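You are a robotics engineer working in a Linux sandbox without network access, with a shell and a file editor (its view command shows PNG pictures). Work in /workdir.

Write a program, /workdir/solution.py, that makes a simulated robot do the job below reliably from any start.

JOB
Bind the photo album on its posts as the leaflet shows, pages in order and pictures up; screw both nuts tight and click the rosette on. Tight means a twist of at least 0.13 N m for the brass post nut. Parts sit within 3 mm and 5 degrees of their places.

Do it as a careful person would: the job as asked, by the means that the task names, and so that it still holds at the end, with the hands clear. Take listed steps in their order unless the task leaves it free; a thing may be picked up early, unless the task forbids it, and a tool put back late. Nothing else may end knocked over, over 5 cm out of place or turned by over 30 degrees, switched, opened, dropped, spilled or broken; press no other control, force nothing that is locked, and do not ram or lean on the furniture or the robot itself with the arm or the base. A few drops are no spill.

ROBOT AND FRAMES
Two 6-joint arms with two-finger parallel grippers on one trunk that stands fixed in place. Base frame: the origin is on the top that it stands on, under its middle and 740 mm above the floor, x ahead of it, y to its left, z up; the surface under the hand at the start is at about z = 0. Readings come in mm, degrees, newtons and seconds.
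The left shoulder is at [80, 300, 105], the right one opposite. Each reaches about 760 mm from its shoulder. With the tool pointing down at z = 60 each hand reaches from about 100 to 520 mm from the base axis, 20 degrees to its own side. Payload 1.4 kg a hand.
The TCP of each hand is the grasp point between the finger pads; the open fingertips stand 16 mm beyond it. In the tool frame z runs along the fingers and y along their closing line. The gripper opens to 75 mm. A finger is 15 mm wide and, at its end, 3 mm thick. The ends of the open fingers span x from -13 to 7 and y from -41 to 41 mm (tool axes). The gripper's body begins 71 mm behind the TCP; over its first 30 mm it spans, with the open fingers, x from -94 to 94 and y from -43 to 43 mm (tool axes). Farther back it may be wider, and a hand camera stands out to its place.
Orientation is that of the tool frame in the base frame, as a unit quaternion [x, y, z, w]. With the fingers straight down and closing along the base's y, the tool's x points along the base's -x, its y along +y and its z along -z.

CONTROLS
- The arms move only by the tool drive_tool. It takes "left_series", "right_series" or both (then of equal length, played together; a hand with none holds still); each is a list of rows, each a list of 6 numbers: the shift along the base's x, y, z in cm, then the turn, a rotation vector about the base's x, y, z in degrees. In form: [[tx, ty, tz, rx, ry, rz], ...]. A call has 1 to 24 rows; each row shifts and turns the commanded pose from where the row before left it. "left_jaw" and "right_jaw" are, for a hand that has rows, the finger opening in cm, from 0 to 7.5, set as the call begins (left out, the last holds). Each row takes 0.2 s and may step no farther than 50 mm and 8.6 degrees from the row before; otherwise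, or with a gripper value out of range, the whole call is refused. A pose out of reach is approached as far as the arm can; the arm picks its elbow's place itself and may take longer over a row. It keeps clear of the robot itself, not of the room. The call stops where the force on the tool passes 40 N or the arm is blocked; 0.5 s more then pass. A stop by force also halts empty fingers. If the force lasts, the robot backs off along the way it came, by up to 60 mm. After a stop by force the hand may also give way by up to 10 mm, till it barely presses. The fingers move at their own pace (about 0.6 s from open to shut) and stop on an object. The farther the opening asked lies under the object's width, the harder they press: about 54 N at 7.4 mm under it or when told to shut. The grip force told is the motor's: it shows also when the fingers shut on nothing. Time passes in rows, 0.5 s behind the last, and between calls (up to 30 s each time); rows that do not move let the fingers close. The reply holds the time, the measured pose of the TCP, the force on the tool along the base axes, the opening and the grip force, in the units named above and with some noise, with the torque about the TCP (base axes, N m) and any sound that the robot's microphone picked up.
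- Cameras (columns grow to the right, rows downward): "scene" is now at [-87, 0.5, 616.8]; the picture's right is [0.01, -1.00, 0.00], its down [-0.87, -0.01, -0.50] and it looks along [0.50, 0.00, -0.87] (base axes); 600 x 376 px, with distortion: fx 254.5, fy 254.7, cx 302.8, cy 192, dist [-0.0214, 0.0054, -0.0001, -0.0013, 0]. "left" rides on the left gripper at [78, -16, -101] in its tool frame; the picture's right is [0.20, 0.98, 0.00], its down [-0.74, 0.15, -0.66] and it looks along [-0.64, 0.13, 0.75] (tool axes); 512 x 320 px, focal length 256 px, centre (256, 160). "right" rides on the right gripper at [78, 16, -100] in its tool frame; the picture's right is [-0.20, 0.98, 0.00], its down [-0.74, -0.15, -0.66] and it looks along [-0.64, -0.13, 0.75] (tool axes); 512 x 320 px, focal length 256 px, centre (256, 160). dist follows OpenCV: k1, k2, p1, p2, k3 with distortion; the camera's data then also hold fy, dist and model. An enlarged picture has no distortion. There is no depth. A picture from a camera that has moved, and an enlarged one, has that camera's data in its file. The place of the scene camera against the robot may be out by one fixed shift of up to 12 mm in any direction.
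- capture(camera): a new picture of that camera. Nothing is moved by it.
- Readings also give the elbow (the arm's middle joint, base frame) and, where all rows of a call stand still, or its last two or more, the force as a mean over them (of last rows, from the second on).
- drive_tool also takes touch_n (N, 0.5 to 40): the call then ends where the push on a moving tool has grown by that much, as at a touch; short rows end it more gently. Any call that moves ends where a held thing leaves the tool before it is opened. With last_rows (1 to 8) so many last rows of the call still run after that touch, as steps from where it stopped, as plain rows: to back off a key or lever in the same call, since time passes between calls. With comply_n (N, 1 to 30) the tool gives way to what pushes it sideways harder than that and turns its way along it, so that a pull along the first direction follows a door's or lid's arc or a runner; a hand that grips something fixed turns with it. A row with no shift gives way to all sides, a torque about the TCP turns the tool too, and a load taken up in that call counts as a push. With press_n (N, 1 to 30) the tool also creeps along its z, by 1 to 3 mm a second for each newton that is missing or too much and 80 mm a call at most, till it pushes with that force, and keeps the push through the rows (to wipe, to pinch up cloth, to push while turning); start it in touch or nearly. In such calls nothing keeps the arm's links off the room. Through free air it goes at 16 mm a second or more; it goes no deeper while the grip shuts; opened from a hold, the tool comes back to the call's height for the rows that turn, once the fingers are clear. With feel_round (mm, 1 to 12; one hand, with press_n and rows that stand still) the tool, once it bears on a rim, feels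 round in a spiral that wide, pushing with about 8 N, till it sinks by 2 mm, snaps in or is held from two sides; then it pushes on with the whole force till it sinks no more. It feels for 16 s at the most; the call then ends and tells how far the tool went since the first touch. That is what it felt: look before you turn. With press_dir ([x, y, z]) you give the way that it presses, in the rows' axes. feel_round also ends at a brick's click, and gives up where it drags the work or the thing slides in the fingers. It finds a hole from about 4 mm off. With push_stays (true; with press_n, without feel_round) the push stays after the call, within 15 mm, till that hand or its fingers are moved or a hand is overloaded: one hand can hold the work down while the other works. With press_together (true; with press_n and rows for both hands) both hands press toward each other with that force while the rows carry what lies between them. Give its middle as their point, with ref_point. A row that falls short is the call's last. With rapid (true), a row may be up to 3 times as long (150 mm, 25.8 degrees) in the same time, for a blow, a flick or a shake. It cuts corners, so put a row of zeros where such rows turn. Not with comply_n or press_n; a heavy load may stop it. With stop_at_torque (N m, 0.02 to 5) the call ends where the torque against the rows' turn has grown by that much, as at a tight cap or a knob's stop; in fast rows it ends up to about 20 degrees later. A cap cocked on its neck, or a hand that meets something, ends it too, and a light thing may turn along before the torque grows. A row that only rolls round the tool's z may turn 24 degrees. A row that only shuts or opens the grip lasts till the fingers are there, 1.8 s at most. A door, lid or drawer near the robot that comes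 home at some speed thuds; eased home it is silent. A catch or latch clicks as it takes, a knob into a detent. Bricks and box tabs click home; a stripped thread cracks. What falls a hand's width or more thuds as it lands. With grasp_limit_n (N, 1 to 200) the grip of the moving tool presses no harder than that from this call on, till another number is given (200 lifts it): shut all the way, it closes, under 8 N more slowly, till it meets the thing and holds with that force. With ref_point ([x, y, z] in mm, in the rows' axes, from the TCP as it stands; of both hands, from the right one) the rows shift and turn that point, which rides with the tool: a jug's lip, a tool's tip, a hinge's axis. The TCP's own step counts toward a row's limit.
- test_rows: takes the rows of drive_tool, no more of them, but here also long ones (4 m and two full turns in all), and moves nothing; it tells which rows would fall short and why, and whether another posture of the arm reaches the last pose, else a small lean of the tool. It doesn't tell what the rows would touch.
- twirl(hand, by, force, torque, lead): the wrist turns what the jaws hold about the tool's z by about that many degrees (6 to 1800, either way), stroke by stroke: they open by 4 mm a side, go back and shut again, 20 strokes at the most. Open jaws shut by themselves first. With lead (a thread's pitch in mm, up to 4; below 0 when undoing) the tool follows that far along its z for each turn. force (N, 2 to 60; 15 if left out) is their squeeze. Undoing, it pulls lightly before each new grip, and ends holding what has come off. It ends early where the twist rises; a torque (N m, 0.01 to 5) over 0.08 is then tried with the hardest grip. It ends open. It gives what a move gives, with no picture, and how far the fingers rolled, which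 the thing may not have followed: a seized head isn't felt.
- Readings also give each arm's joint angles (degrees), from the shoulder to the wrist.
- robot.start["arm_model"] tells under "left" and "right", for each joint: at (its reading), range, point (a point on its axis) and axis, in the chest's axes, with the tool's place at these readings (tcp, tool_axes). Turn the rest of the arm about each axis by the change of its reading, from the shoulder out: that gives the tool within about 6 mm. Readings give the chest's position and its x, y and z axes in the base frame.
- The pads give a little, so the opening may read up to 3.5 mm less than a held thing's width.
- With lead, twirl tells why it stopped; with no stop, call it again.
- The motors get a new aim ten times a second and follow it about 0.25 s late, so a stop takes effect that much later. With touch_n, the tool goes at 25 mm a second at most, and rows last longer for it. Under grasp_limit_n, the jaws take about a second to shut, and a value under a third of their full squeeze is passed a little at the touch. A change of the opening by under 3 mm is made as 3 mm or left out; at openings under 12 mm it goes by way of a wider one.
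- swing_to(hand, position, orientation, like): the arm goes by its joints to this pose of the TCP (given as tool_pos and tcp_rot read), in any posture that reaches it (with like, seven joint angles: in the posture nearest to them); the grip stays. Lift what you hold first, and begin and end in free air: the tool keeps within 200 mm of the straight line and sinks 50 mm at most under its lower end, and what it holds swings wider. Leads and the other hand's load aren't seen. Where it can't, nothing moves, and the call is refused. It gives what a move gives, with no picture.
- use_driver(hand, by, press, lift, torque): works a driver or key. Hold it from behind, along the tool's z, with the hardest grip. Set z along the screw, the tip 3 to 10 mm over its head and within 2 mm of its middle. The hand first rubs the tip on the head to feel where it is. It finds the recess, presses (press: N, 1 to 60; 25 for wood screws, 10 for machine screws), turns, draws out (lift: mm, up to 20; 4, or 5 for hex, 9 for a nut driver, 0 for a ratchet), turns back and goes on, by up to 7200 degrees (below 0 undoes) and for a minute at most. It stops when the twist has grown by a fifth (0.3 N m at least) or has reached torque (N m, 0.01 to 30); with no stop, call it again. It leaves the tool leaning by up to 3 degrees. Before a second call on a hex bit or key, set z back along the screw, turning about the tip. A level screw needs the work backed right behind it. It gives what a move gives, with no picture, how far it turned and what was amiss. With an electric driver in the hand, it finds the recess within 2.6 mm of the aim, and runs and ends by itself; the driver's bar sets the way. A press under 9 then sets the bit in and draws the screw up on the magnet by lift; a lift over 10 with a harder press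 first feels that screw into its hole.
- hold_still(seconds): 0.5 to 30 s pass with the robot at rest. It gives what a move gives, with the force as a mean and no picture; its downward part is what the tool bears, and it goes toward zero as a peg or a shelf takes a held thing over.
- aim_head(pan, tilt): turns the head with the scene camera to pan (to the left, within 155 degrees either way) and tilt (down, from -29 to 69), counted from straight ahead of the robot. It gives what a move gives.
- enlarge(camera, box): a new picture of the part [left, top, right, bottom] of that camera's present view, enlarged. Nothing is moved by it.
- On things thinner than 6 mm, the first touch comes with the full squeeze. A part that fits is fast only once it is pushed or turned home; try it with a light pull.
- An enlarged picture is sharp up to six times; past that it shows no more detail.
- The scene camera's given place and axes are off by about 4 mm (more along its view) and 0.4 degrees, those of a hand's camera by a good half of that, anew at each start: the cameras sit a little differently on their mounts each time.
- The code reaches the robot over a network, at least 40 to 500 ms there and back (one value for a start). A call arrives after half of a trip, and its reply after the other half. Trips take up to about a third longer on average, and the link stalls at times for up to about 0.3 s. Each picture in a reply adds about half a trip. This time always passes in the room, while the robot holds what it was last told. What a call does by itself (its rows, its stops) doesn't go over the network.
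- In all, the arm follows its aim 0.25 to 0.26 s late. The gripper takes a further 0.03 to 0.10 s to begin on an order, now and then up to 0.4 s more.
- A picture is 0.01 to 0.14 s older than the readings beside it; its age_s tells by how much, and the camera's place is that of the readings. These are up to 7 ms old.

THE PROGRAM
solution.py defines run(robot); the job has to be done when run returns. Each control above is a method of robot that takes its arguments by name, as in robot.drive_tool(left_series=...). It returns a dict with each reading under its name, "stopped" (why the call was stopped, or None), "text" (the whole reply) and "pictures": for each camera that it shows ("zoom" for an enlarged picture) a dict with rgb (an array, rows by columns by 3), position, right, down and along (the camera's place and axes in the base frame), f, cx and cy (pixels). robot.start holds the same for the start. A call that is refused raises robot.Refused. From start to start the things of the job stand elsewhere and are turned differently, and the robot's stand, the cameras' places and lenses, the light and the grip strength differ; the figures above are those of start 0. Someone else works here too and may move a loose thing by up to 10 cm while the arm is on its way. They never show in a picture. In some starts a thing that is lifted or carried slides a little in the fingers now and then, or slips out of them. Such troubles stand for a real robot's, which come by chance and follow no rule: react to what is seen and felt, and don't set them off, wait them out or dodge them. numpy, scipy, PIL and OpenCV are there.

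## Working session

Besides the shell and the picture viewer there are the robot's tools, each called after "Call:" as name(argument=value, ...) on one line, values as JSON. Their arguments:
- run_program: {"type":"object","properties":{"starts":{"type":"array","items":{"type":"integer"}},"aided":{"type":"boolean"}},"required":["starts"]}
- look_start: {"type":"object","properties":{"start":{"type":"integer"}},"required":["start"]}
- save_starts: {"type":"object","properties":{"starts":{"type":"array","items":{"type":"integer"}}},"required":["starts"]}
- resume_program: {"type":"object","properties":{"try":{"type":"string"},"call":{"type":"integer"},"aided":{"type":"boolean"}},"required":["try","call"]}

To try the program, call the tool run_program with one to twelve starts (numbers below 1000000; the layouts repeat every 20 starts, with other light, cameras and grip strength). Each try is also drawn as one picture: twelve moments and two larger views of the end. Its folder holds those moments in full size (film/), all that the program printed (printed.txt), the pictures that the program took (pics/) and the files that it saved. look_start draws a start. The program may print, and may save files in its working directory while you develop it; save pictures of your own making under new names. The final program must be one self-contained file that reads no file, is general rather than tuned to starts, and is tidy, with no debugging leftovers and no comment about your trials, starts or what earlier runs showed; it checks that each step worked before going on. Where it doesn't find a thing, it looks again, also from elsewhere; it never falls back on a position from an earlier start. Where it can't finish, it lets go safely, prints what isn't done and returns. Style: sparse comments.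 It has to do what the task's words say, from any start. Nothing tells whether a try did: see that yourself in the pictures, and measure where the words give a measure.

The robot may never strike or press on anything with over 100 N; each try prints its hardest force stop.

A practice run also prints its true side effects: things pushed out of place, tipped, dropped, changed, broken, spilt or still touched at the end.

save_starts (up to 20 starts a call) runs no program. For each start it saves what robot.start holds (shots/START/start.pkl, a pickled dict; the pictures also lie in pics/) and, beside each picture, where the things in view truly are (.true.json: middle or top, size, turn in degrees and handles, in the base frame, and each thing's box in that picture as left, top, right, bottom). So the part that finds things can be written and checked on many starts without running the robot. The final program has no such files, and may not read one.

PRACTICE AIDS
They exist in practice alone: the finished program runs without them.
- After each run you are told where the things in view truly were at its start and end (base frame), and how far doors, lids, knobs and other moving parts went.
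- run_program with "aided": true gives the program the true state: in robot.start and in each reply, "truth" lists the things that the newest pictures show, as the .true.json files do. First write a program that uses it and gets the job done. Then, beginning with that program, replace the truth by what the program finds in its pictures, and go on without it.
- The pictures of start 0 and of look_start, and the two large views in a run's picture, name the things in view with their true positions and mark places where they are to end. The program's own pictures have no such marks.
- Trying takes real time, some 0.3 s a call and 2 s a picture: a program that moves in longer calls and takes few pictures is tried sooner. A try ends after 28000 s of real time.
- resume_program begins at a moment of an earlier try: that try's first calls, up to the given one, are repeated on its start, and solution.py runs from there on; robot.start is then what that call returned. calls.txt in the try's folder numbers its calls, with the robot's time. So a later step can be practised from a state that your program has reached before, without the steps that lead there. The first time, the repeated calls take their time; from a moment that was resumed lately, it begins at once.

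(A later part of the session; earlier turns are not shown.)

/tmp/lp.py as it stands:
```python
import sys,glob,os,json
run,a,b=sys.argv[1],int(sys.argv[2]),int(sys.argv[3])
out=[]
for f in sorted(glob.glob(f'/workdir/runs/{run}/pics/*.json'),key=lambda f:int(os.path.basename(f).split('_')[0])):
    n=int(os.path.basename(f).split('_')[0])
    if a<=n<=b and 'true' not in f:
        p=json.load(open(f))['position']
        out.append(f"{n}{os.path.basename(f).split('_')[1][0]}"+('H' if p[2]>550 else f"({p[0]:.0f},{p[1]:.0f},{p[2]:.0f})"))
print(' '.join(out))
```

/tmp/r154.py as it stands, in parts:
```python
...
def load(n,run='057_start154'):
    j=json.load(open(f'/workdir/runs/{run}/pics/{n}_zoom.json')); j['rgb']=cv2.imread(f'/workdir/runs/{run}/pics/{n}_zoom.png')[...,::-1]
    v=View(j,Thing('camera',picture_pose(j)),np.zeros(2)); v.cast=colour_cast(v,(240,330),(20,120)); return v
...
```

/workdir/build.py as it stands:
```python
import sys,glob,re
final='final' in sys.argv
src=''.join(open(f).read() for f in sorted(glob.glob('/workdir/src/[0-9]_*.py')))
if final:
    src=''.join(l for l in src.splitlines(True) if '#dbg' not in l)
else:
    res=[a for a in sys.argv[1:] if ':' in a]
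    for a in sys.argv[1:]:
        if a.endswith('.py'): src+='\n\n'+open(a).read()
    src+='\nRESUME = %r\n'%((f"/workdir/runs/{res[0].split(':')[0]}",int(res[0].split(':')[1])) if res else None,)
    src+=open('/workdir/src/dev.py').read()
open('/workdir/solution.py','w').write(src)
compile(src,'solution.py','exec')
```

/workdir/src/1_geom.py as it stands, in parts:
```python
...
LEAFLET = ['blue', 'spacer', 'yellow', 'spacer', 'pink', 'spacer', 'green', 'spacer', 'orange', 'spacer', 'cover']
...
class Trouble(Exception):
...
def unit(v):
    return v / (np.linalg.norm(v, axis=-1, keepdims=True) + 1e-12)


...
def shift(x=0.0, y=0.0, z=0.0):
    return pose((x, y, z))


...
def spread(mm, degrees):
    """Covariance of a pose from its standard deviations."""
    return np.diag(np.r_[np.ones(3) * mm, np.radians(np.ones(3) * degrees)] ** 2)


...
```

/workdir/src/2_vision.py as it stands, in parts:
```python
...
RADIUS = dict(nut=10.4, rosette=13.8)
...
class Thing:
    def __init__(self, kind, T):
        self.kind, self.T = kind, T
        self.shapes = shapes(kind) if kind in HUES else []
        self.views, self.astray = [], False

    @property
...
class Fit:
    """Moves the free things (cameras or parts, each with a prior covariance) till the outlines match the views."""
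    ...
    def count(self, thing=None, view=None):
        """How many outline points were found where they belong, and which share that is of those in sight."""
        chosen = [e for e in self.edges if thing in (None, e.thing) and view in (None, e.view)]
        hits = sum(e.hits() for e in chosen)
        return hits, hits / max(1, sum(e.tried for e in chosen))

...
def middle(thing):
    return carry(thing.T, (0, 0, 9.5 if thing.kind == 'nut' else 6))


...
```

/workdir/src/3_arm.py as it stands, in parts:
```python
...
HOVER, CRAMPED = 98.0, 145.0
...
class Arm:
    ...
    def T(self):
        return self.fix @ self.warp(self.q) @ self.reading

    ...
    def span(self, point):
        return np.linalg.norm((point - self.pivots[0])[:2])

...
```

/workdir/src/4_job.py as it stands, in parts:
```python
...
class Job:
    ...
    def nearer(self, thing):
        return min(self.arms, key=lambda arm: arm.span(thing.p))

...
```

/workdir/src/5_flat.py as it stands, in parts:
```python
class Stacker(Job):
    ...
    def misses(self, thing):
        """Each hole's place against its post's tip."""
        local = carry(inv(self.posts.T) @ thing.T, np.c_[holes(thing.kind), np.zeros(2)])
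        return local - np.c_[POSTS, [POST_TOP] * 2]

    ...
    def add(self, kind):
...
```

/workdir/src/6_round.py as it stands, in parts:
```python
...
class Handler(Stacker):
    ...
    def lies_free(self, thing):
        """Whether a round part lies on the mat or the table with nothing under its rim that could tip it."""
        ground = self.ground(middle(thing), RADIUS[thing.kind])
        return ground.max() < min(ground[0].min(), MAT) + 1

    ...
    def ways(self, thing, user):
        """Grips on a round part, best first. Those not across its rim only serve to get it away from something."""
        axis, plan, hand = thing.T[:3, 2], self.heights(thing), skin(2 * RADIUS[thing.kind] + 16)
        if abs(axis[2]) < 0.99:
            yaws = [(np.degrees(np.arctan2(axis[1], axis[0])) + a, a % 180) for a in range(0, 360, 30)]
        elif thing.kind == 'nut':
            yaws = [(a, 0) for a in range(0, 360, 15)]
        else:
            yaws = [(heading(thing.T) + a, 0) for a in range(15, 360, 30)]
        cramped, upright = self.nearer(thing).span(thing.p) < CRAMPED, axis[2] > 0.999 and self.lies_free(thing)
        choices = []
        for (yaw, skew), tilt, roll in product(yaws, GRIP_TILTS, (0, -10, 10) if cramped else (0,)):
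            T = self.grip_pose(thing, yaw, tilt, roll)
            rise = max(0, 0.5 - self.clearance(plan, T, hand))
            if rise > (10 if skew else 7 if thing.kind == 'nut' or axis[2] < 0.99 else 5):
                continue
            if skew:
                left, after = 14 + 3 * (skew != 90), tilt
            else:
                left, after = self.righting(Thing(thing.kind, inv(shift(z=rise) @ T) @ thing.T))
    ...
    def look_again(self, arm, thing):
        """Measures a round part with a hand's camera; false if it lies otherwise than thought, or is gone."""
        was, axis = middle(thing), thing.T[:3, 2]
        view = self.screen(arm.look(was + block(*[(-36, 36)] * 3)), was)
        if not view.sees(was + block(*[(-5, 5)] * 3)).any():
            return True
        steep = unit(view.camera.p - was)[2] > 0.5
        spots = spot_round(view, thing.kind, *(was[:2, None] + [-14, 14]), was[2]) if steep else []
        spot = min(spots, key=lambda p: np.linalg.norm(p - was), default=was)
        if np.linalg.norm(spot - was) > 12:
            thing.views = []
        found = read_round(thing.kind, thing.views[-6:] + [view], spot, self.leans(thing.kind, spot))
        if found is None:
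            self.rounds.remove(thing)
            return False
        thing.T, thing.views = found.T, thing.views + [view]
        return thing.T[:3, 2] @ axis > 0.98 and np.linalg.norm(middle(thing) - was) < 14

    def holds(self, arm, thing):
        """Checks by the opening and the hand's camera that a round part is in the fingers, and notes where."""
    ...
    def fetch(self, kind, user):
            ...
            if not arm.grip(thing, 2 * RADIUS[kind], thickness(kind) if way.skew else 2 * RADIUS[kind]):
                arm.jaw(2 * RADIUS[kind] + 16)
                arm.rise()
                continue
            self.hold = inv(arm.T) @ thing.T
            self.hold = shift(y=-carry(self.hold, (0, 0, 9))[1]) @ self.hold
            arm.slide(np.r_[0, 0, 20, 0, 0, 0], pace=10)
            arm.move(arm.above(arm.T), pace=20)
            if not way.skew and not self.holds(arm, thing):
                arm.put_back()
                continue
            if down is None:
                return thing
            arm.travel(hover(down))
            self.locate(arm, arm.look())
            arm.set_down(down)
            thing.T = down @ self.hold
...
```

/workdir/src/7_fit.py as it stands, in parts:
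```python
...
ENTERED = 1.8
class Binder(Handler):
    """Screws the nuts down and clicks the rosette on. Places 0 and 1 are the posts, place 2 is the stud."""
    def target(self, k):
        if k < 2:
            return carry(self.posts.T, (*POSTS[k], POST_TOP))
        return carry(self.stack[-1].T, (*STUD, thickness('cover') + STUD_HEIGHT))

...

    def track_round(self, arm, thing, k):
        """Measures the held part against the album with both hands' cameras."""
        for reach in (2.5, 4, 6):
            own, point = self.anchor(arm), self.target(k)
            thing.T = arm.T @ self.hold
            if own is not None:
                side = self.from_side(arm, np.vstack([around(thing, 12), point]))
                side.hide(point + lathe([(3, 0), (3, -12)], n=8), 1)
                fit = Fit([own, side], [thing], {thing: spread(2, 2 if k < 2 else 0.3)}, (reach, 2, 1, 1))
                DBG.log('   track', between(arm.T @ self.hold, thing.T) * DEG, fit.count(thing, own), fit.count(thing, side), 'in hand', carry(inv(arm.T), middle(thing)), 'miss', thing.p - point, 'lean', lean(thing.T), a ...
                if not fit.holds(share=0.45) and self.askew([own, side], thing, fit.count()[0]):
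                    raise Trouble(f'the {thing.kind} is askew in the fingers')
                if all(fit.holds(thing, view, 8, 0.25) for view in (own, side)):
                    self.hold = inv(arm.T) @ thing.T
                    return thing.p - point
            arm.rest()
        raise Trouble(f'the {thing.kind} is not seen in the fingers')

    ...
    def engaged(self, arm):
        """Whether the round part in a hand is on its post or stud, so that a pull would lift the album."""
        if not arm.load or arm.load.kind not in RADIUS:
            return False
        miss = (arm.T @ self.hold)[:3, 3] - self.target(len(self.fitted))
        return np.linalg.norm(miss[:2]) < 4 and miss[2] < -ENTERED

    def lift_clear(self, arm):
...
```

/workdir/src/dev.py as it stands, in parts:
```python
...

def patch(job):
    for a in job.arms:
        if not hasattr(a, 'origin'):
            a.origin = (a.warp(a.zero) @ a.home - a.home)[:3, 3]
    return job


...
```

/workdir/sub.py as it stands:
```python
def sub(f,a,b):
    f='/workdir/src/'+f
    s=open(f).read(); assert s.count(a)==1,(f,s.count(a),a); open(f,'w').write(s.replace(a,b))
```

```bash
cd /workdir; python3 /tmp/lp.py 066_start237 820 935 | fold -w 220; head -40 replay.py
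```

```text
821z(367,215,187) 822z(240,-254,226) 824z(366,214,186) 825z(240,-254,226) 827z(366,213,186) 828z(241,-254,226) 830z(366,213,182) 831z(241,-254,226) 833z(366,213,180) 834z(241,-254,226) 836z(366,214,178) 837z(241,-254,226
) 840z(359,58,177) 854z(241,-254,226) 869z(240,-254,226) 884z(240,-254,226) 900z(326,69,175) 907z(324,70,176) 913z(327,70,174) 919z(241,-254,226) 924z(66,182,199) 926z(65,182,142) 930zH 931zH 935z(178,141,197)
"""replay.py RUNDIR [upto] [old] [from=STATE_RUNDIR:N]"""
import sys,pickle,os,shutil
run=sys.argv[1];d=f'/workdir/runs/{run}'
src=open(d+'/solution.py' if 'old' in sys.argv else '/workdir/solution.py').read()
G={'__name__':'sol'};exec(compile(src,'solution.py','exec'),G)
old=pickle.load(open(d+'/rec.pkl','rb'))
nums=[int(a) for a in sys.argv[2:] if a.isdigit()]
fr=[a[5:] for a in sys.argv if a.startswith('from=')]
if fr:
    r,_,n=fr[0].rpartition(':');G['RESUME']=(f'/workdir/runs/{r or run}',int(n))
elif 'old' not in sys.argv: G['RESUME']=None
shutil.rmtree('/tmp/ov',ignore_errors=True);os.makedirs('/tmp/ov')
G['DBG'].draw='/tmp/ov'
class R:
    class Refused(Exception):pass
    def __getattr__(s,n): raise SystemExit('end of record')
G['_run'](G['Recorder'](R(),old,min([len(old)-1]+nums)))
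```

```bash
cd /workdir; cat > /tmp/ex.py <<'E'
import pickle,cv2,sys,numpy as np
rec=pickle.load(open(f'/workdir/runs/{sys.argv[1]}/rec.pkl','rb'))
ims=[]
for n in map(int,sys.argv[2:]):
    for c,p in (rec[n][2].get('pictures') or {}).items():
        im=cv2.resize(cv2.imdecode(p['rgb'],1)[...,::-1],(512,320)).copy();cv2.putText(im,str(n),(5,20),0,.7,(0,255,255),2);ims.append(im)
while len(ims)%3: ims.append(0*ims[0])
cv2.imwrite('/tmp/ex.png',np.vstack([np.hstack(ims[i:i+3]) for i in range(0,len(ims),3)]))
E
python3 /tmp/ex.py 066_start237 884 894 895 941 951 952
```

```text
(no output)
```

View /tmp/ex.png

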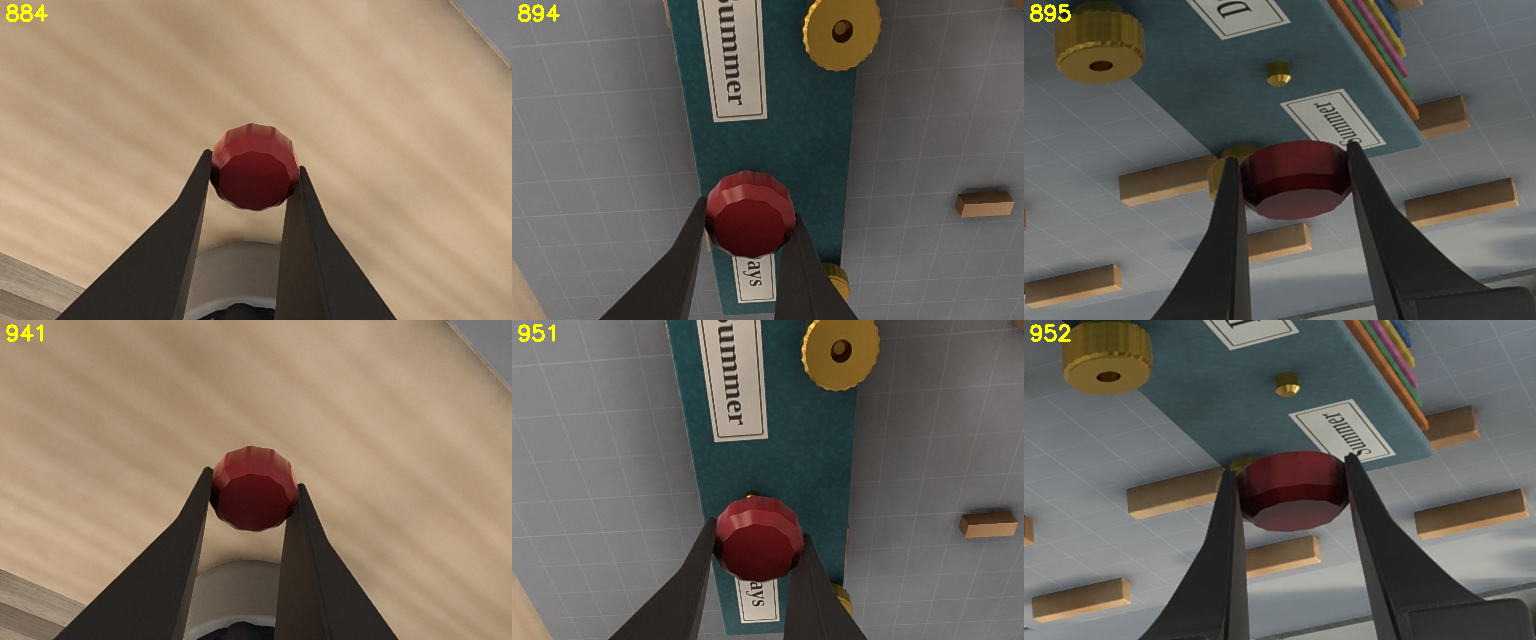

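```bash
cd /workdir; cat > /tmp/ed.py <<'E'
from sub import sub
sub('7_fit.py', '''    def track_round(self, arm, thing, k):''', '''    def fit_held(self, views, thing, reach):
        """Fits the held part; if that goes badly, also from other depths in the first view."""
        first, ray, found = thing.T, unit(middle(thing) - views[0].camera.p), []
        for depth in (0, -4, 4, -8):
            thing.T = shift(*ray * depth) @ first
            fit = Fit(views, [thing], {thing: spread(2, 2 if thing.kind == 'nut' else 0.3)}, (reach, 2, 1, 1))
            found.append((fit.count()[0], thing.T, fit))
            if fit.holds(share=0.45):
                break
        _, thing.T, fit = max(found, key=lambda f: f[0])
        return fit

    def track_round(self, arm, thing, k):''')
sub('7_fit.py', '''                fit = Fit([own, side], [thing], {thing: spread(2, 2 if k < 2 else 0.3)}, (reach, 2, 1, 1))
''', '''                fit = self.fit_held([own, side], thing, reach)
''')
sub('7_fit.py', '''        """Whether the round part in a hand is on its post or stud, so that a pull would lift the album."""
        if not arm.load or arm.load.kind not in RADIUS:
            return False
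        miss = (arm.T @ self.hold)[:3, 3] - self.target(len(self.fitted))
        return np.linalg.norm(miss[:2]) < 4 and miss[2] < -ENTERED
''', '''        """Whether the part in a hand is on the posts or the stud, so that a pull would lift the album."""
        if not arm.load:
            return False
        thing = Thing(arm.load.kind, arm.T @ self.hold)
        miss = self.misses(thing) if thing.kind in LEAFLET else thing.p[None] - self.target(len(self.fitted))
        return np.linalg.norm(miss[:, :2], axis=1).max() < 4 and miss[:, 2].max() < -ENTERED
''')
sub('2_vision.py', '''        self.views, self.astray = [], False
''', '''        self.views, self.doubts, self.astray = [], 0, False
''')
sub('6_round.py', '''        cramped, upright = self.nearer(thing).span(thing.p) < CRAMPED, axis[2] > 0.999 and self.lies_free(thing)
        choices = []
''', '''        upright = axis[2] > 0.999 and self.lies_free(thing) and thing.doubts < 2
        cramped, choices = self.nearer(thing).span(thing.p) < CRAMPED, []
''')
sub('6_round.py', '''        """Measures a round part with a hand's camera; false if it lies otherwise than thought, or is gone."""
''', '''        """Measures a round part with a hand's camera; false if it lies otherwise than thought, or is gone.
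        Where the looks keep disagreeing about its axis, it is taken as it was, to be read again on the bare mat."""
''')
sub('6_round.py', '''        thing.T, thing.views = found.T, thing.views + [view]
        return thing.T[:3, 2] @ axis > 0.98 and np.linalg.norm(middle(thing) - was) < 14
''', '''        agreement, moved = found.T[:3, 2] @ axis, middle(found) - was
        thing.views, thing.doubts = thing.views + [view], thing.doubts + (agreement < 0.98)
        keep = agreement < 0.98 and abs(agreement) > 1.5 - 0.2 * thing.doubts
        thing.T = shift(*moved) @ thing.T if keep else found.T
        return (keep or agreement >= 0.98) and np.linalg.norm(moved) < 14
''')
sub('6_round.py', '''            if not way.skew and not self.holds(arm, thing):''', '''            if not (way.skew or thing.doubts > 2 or self.holds(arm, thing)):''')
sub('dev.py', '''def patch(job):
''', '''def patch(job):
    Thing.doubts = 0
''')
E
python3 - < /tmp/ed.py && python3 build.py && ls runs/066_start237/state8* runs/066_start224/state[56]* runs/066_start251/state5* && timeout 300 python3 replay.py 066_start237 from=:884 2>&1 | cut -c1-230 | head -12
```

```text
runs/066_start224/state522.pkl
runs/066_start224/state582.pkl
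runs/066_start224/state648.pkl
runs/066_start237/state858.pkl
runs/066_start237/state884.pkl
runs/066_start237/state898.pkl
runs/066_start251/state54.pkl
runs/066_start251/state542.pkl
[884 0s 0r] SAVED 884
[884 0s 0r] SAVED 884
[889 1406s 0r] locate right 0 (67, 0.59)
[891 1406s 1r] posts [357.74  89.08   9.  ] 0.18 [(0, 0.0), (0, 0.0)] top [ 1.02  0.76 38.14  0.01  0.66 -0.09] [(287, 0.96), (295, 0.97)]
[894 1410s 1r]    anchor [ 1.44 -0.79 -1.53  0.18  0.03 -0.22] (209, 0.98)
[895 1410s 1r]    track [-0.3   3.4   3.67 -0.03 -0.02  0.  ] (43, 0.96) (27, 0.53) in hand [ 0.36  0.42 12.64] miss [-0.2   3.37 19.49] lean 1.26 [-2.8  2.3 -2.3]
[895 1410s 1r]    lag 0 
replay out of step at 896: hold_still vs drive_tool
```

```bash
cd /workdir; cat > /tmp/stop1.py <<'E'
def _stop(*a): raise SystemExit('enough')
Binder.screw = _stop
E
python3 build.py /tmp/stop1.py 066_start224:582
```

```text
(no output)
```

Call:
resume_program(try="066_start224", call=582)

```text
start 224: the program ran to its end; ended at 944 s after 150 calls; force stops 0; side effects: album nut1 is still touched; picture: runs/067_start224/film.png
truly, at the start (base frame, mm): blue album page middle [341.0, 282.0, 23.0], turned -90.0 degrees; brown spacer strip middle [255.0, -108.0, 21.0], turned -90.0 degrees; yellow album page middle [515.0, -108.0, 23.0], turned -90.0 degrees; brown spacer strip middle [305.0, -108.0, 21.0], turned -90.0 degrees; pink album page middle [515.0, 282.0, 23.0], turned -90.0 degrees; brown spacer strip middle [355.0, -108.0, 21.0], turned -90.0 degrees; green album page middle [254.0, 282.0, 23.0], turned -90.0 degrees; brown spacer strip middle [455.0, 87.0, 21.0], turned -90.0 degrees; orange album page middle [428.0, -108.0, 23.0], turned -90.0 degrees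; brown spacer strip middle [505.0, 87.0, 21.0], turned -90.0 degrees; teal front cover middle [428.0, 282.0, 24.0], turned -90.0 degrees; brass post nut middle [139.0, -68.0, 7.0], turned -41.0 degrees; brass post nut middle [202.0, -13.0, 16.0], turned 118.0 degrees; red rosette stud middle [195.0, 83.0, 13.0], turned 104.0 degrees; letter e block middle [418.0, -282.0, 21.0], turned -93.0 degrees; heart block middle [344.0, -282.0, 21.0], turned -89.0 degrees
truly, at the end (base frame, mm): blue album page middle [351.0, 87.0, 17.0], turned -90.0 degrees; yellow album page middle [351.0, 87.0, 24.0], turned -90.0 degrees; pink album page middle [351.0, 87.0, 31.0], turned -90.0 degrees; brown spacer strip middle [371.0, 87.0, 33.0], turned -90.0 degrees; green album page middle [351.0, 87.0, 38.0], turned -90.0 degrees; brown spacer strip middle [371.0, 87.0, 40.0], turned -90.0 degrees; orange album page middle [351.0, 88.0, 45.0], turned -90.0 degrees; brown spacer strip middle [371.0, 88.0, 47.0], turned -90.0 degrees; teal front cover middle [351.0, 87.0, 54.0], turned -90.0 degrees; brass post nut middle [87.0, -70.0, 7.0], turned -135.0 degrees; brass post nut middle [370.0, 37.0, 66.0], turned -45.0 degrees; red rosette stud middle [195.0, 83.0, 13.0], turned 103.0 degrees; teal back cover middle [351.0, 87.0, 37.0], turned -90.0 degrees; grey project board middle [380.0, 87.0, 10.0], turned -90.0 degrees; letter k block middle [270.0, -282.0, 21.0], turned -85.0 degrees; heart block middle [344.0, -282.0, 21.0], turned -89.0 degrees
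ile "solution.py", line 2060, in _stop
    def _stop(*a): raise SystemExit('enough')
                   ^^^^^^^^^^^^^^^^^^^^^^^^^^
SystemExit: enough
 real 363s
```

```bash
cd /workdir; grep -E " plan | round |gripped (nut|ros)|holds|^Trouble|at grip|set down|reply" runs/067_start224/log.txt | cut -c1-170 | head -50; cat > /tmp/stop2.py <<'E'
def _stop(*a): raise SystemExit('enough')
_add = Binder.add
def _a(self, kind):
    if kind != 'spacer': _stop()
    _add(self, kind)
Binder.add = _a
E
python3 build.py /tmp/stop2.py 066_start251:542
```

```text
[584 670s 633r] plan nut [205.68  -2.92  18.5 ] [-0. -0.  1.] left ((195, 0, 0), 0, 0, None, np.True_) 7 True
[586 673s 640r]    round nut [205.84  -2.98  17.74] [-0. -0.  1.] (62, 0.64) 169.21
[588 680s 652r]    round nut [203.3   -4.19  15.66] [0.22 0.11 0.97] (39, 0.44) 164.02
[591 690s 662r] plan nut [203.3   -4.19  15.66] [0.22 0.11 0.97] left ((27.0, 0, 0), 0.34, 0, np.int64(-14), np.True_) 7 (array([230.75,   1.37,  28.65]), 240.0)
[594 701s 677r]    round nut [207.17  -1.88  15.06] [ 0.34 -0.05 -0.94] (25, 0.35) 168.17
[597 720s 690r] plan nut [207.17  -1.88  15.06] [ 0.34 -0.05 -0.94] right ((-9.0, 12, 0), 0, 0, np.int64(-50), np.False_) 7 True
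[598 720s 691r] plan nut [207.17  -1.88  15.06] [ 0.34 -0.05 -0.94] left ((-9.0, 12, 0), 0, 0, np.int64(-50), np.False_) 7 True
[599 720s 692r] plan nut [207.17  -1.88  15.06] [ 0.34 -0.05 -0.94] right ((171.0, -22, 0), 0.06, 0, np.int64(36), np.False_) 7 True
[601 720s 694r] plan nut [207.17  -1.88  15.06] [ 0.34 -0.05 -0.94] right ((171.0, 12, 0), 0, 0, np.int64(0), np.False_) 7 (array([226.82,  -1.07,  27.22]), 330.0)
[604 732s 711r]    round nut [205.92  -2.04  17.6 ] [-0.  0.  1.] (65, 0.67) 147.0
[606 746s 732r]    round nut [202.73  -0.82  11.96] [ 0.24 -0.    0.97] (56, 0.61) 168.31
[609 764s 749r] at grip [ 1.48  0.96  2.79  0.85 -1.02  0.01] [-4.7  1.6 13.7]
[613 769s 773r] gripped nut 19.6 [-1.6 -1.   4.6]
[622 785s 798r]    reply right stopped in row 5 (right hand): the force on the tool changed by as much as was asked; the commanded pose now lies on the row's line, as far
[622 785s 798r] set down [-2.59  1.52  2.37  0.3   0.34  0.15] [-1.  -2.6 -0.5]
[630 796s 807r]    round nut [231.47  -2.39  14.06] [ 0. -0.  1.] (56, 0.73) 185.84
[631 796s 816r] plan nut [229.15  -2.25  18.5 ] [ 0. -0.  1.] left ((195, 0, 0), 0, 0, None, np.True_) 7 True
[634 810s 821r]    round nut [228.87  -2.42  18.8 ] [-0. -0.  1.] (65, 0.7) 186.02
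[636 813s 824r]    round nut [229.4   -2.46  19.31] [-0. -0.  1.] (63, 0.68) 183.58
[641 821s 829r] at grip [ 0.03  0.95  0.55 -0.24  0.1   0.28] [ 1.2 -2.5 -0.9]
[642 823s 833r] gripped nut 20.0 [-0.8  1.3  0.7]
[644 826s 838r]    reply left stopped in row 4 (left hand): the held thing left the tool; the commanded pose is now the measured one {'stopped in row 4 (left hand)': 'the
[645 826s 838r] holds 11.8 [ 0.18  1.25 11.73] [ 1.76 -0.78 -0.48  0.19 -0.09 -0.07] (0, 0.0)
Trouble with the first nut: the nut part slipped out of the fingers.
    reply = self.reach(self.path(q), jaw)
    reply = self.drive(self.rows(readings), jaw, **options)
[654 839s 854r] plan nut [142.61 -58.2    9.5 ] [-0. -0.  1.] left ((180, 0, 0), 0, 0, None, np.True_) 7 True
[657 852s 860r]    round nut [143.05 -58.27  10.42] [-0.  0.  1.] (61, 0.62) 170.03
[659 855s 863r]    round nut [142.5  -58.05  11.06] [-0.  0.  1.] (64, 0.65) 164.66
[661 860s 865r] at grip [-0.05  0.71 -0.47  0.19 -0.18 -0.37] [ 0.6 -1.1  0.7]
[662 862s 867r] gripped nut 19.6 [ 0.9  0.  -0.3]
[664 866s 870r]    reply left stopped in row 4 (left hand): the held thing left the tool; the commanded pose is now the measured one {'stopped in row 4 (left hand)': 'the
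Trouble with the first nut: the nut part slipped out of the fingers.
    reply = self.reach([nudge(self.reading, d * min(1, (i + 1) / n)) for i in range(n + 1)], jaw, **options)
    reply = self.drive(self.rows(readings), jaw, **options)
[672 878s 877r]    round nut [280.87  19.79  12.91] [0. 0. 1.] (55, 0.73) 185.59
[673 878s 878r]    round nut [ 89.29 -59.02  11.05] [ 0.  0. -1.] (32, 0.48) 174.55
[674 878s 885r] plan nut [277.49  19.76  18.5 ] [0. 0. 1.] left ((210, 0, 0), 0, 0, None, np.True_) 7 True
[677 892s 890r]    round nut [277.88  20.05  19.63] [-0. -0.  1.] (63, 0.68) 187.54
[679 894s 893r]    round nut [278.15  20.2   19.44] [-0. -0.  1.] (63, 0.71) 183.0
[684 902s 900r] at grip [ 0.1  -0.26  0.91  0.06  0.13 -0.06] [-0.1  2.2 -1.7]
[685 904s 905r] gripped nut 20.0 [ 2.1 -3.3  0.2]
[688 907s 910r] holds 20.0 [-0.31  0.41 10.7 ] [ 1.03  0.16  0.6   0.52 -0.55 -0.09] (30, 0.39)
```

Call:
resume_program(try="066_start251", call=542)

```text
start 251: the program ran to its end; ended at 838 s after 38 calls; force stops 0; side effects: none; picture: runs/068_start251/film.png
truly, at the start (base frame, mm): blue album page middle [341.0, 282.0, 23.0], turned -90.0 degrees; brown spacer strip middle [255.0, -108.0, 21.0], turned -90.0 degrees; yellow album page middle [515.0, -108.0, 23.0], turned -90.0 degrees; brown spacer strip middle [305.0, -108.0, 21.0], turned -90.0 degrees; pink album page middle [515.0, 282.0, 23.0], turned -90.0 degrees; brown spacer strip middle [355.0, -108.0, 21.0], turned -90.0 degrees; green album page middle [254.0, 282.0, 23.0], turned -90.0 degrees; brown spacer strip middle [455.0, 87.0, 21.0], turned -90.0 degrees; orange album page middle [428.0, -108.0, 23.0], turned -90.0 degrees; brown spacer strip middle [505.0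, 87.0, 21.0], turned -90.0 degrees; teal front cover middle [428.0, 282.0, 24.0], turned -90.0 degrees; brass post nut middle [187.0, -126.0, 10.0], turned 91.0 degrees; brass post nut middle [277.0, 97.0, 16.0], turned -40.0 degrees; red rosette stud middle [410.0, 146.0, 15.0], turned -8.0 degrees; letter e block middle [418.0, -282.0, 21.0], turned -93.0 degrees; heart block middle [344.0, -282.0, 21.0], turned -89.0 degrees
truly, at the end (base frame, mm): blue album page middle [349.0, 88.0, 17.0], turned -90.0 degrees; brown spacer strip middle [370.0, 87.0, 19.0], turned -90.0 degrees; yellow album page middle [349.0, 87.0, 24.0], turned -90.0 degrees; brown spacer strip middle [369.0, 88.0, 26.0], turned -90.0 degrees; pink album page middle [349.0, 88.0, 31.0], turned -90.0 degrees; brown spacer strip middle [369.0, 88.0, 33.0], turned -90.0 degrees; green album page middle [349.0, 88.0, 38.0], turned -90.0 degrees; brown spacer strip middle [369.0, 87.0, 40.0], turned -90.0 degrees; orange album page middle [349.0, 88.0, 45.0], turned -90.0 degrees; brown spacer strip middle [369.0, 88.0, 47.0], turned -90.0 degrees; teal front cover middle [428.0, 282.0, 24.0], turned -90.0 degrees; brass post nut middle [187.0, -126.0, 10.0], turned 91.0 degrees; brass post nut middle [277.0, 97.0, 16.0], turned -40.0 degrees; red rosette stud middle [410.0, 146.0, 15.0], turned -8.0 degrees; teal back cover middle [349.0, 88.0, 37.0], turned -90.0 degrees; grey project board middle [380.0, 87.0, 10.0], turned -90.0 degrees
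ile "solution.py", line 2060, in _stop
    def _stop(*a): raise SystemExit('enough')
                   ^^^^^^^^^^^^^^^^^^^^^^^^^^
SystemExit: enough
 real 98s
```

```bash
cd /workdir; cat > /tmp/stop3.py <<'E'
def _stop(*a): raise SystemExit('enough')
Binder.fit_nut = _stop
_track, _seen = Binder.track, set()
def _t(self, arm, thing, rough):
    _track(self, arm, thing, rough)
    if thing.kind not in _seen and self.misses(thing)[:, 2].max() < -3:
        _seen.add(thing.kind)
        raise Trouble('INJECTED')
Binder.track = _t
E
python3 build.py /tmp/stop3.py 066_start251:542
```

```text
(no output)
```

Call:
resume_program(try="066_start251", call=542)

```text
start 251: the program ran to its end; ended at 924 s after 94 calls; force stops 0; side effects: none; picture: runs/069_start251/film.png
truly, at the start (base frame, mm): blue album page middle [341.0, 282.0, 23.0], turned -90.0 degrees; brown spacer strip middle [255.0, -108.0, 21.0], turned -90.0 degrees; yellow album page middle [515.0, -108.0, 23.0], turned -90.0 degrees; brown spacer strip middle [305.0, -108.0, 21.0], turned -90.0 degrees; pink album page middle [515.0, 282.0, 23.0], turned -90.0 degrees; brown spacer strip middle [355.0, -108.0, 21.0], turned -90.0 degrees; green album page middle [254.0, 282.0, 23.0], turned -90.0 degrees; brown spacer strip middle [455.0, 87.0, 21.0], turned -90.0 degrees; orange album page middle [428.0, -108.0, 23.0], turned -90.0 degrees; brown spacer strip middle [505.0, 87.0, 21.0], turned -90.0 degrees; teal front cover middle [428.0, 282.0, 24.0], turned -90.0 degrees; brass post nut middle [187.0, -126.0, 10.0], turned 91.0 degrees; brass post nut middle [277.0, 97.0, 16.0], turned -40.0 degrees; red rosette stud middle [410.0, 146.0, 15.0], turned -8.0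 degrees; letter e block middle [418.0, -282.0, 21.0], turned -93.0 degrees; heart block middle [344.0, -282.0, 21.0], turned -89.0 degrees
truly, at the end (base frame, mm): blue album page middle [350.0, 88.0, 17.0], turned -90.0 degrees; brown spacer strip middle [371.0, 87.0, 19.0], turned -90.0 degrees; yellow album page middle [350.0, 88.0, 24.0], turned -90.0 degrees; brown spacer strip middle [370.0, 88.0, 26.0], turned -90.0 degrees; pink album page middle [350.0, 88.0, 31.0], turned -90.0 degrees; brown spacer strip middle [370.0, 88.0, 33.0], turned -90.0 degrees; green album page middle [350.0, 88.0, 38.0], turned -90.0 degrees; brown spacer strip middle [370.0, 87.0, 40.0], turned -90.0 degrees; orange album page middle [351.0, 88.0, 45.0], turned -90.0 degrees; brown spacer strip middle [370.0, 87.0, 47.0], turned -90.0 degrees; teal front cover middle [350.0, 88.0, 54.0], turned -90.0 degrees; brass post nut middle [187.0, -126.0, 10.0], turned 91.0 degrees; brass post nut middle [277.0, 97.0, 16.0], turned -40.0 degrees; red rosette stud middle [410.0, 146.0, 15.0], turned -8.0 degrees; teal back cover middle [350.0, 88.0, 37.0], turned -90.0 degrees; grey project board middle [380.0, 87.0, 10.0], turned -90.0 degrees
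ile "solution.py", line 2060, in _stop
    def _stop(*a): raise SystemExit('enough')
                   ^^^^^^^^^^^^^^^^^^^^^^^^^^
SystemExit: enough
 real 155s
```

```bash
cd /workdir; grep -E "^Trouble|tamp|shows|\] miss|gripped" runs/069_start251/log.txt | cut -c1-150 | head -40
```

```text
[552 799s 15r] gripped spacer 14.8 [ 5.4 -2.2  2.3]
[561 810s 34r] miss [-8.38 -1.1  15.74 -6.58 -1.12 15.05] 1.05 [-3.2  1.7 -0.3] sent -56.0 floor -16.0 
[564 813s 40r] miss [ 2.82 -0.94  6.39  2.77 -0.94  6.74] 0.53 [ 0.4 -0.4  0.6] sent -56.0 floor -16.0 
[567 816s 45r] miss [0.39 1.14 3.32 0.43 1.13 3.03] 0.18 [ 2.6 -2.4  1.1] sent -56.0 floor -16.0 
[570 819s 49r] miss [0.94 0.84 3.35 1.08 0.84 2.86] 0.29 [ 0.4 -0.2  0.3] sent -56.0 floor -16.0 
[573 822s 53r] miss [0.92 1.09 2.76 0.98 1.09 3.  ] 0.2 [ 1.4 -1.1  1.1] sent -56.0 floor -16.0 
[576 825s 58r] miss [0.82 0.99 2.72 0.77 0.99 2.96] 0.14 [-1.6  0.9 -1.1] sent -56.0 floor -16.0 
Trouble with the spacer part: INJECTED.
[592 856s 95r]    shows spacer 45 0.91
[599 869s 105r] gripped cover 55.2 [0.4 0.2 0. ]
[608 879s 120r] miss [-1.16 -3.65 16.46 -0.58 -3.66 15.95] 0.3 [-3.3  2.2 -0.9] sent -56.0 floor -16.0 
[611 882s 123r] miss [-0.87 -0.52  7.34 -0.91 -0.52  7.24] 0.24 [-0.3 -1.1  0.5] sent -56.0 floor -16.0 
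[614 885s 126r] miss [ 0.5   2.04  2.65 -0.05  2.04  3.09] 0.25 [0.6 0.1 0.9] sent -56.0 floor -16.0 
[617 888s 130r] miss [0.9  1.07 3.28 0.47 1.06 3.6 ] 0.21 [ 0.5 -0.1 -0.3] sent -56.0 floor -16.0 
[620 891s 133r] miss [0.98 0.67 3.47 0.62 0.67 3.73] 0.24 [ 1.3 -0.2  0.8] sent -56.0 floor -16.0 
Trouble with the cover part: INJECTED.
[636 922s 155r]    shows cover 45 0.91
```

```bash
cd /workdir; cp -r src /tmp/src_bak14; python3 build.py final; python3 /tmp/lint.py; wc -l solution.py; grep -n -E "DBG|dbg|open\(|pickle|truth" solution.py; cp solution.py /tmp/final_070.py
```

```text
unused def run
2012 lines; >120: 0 >130: 0 max 120 docstrings 114 comments 1
[]
2012 solution.py
```

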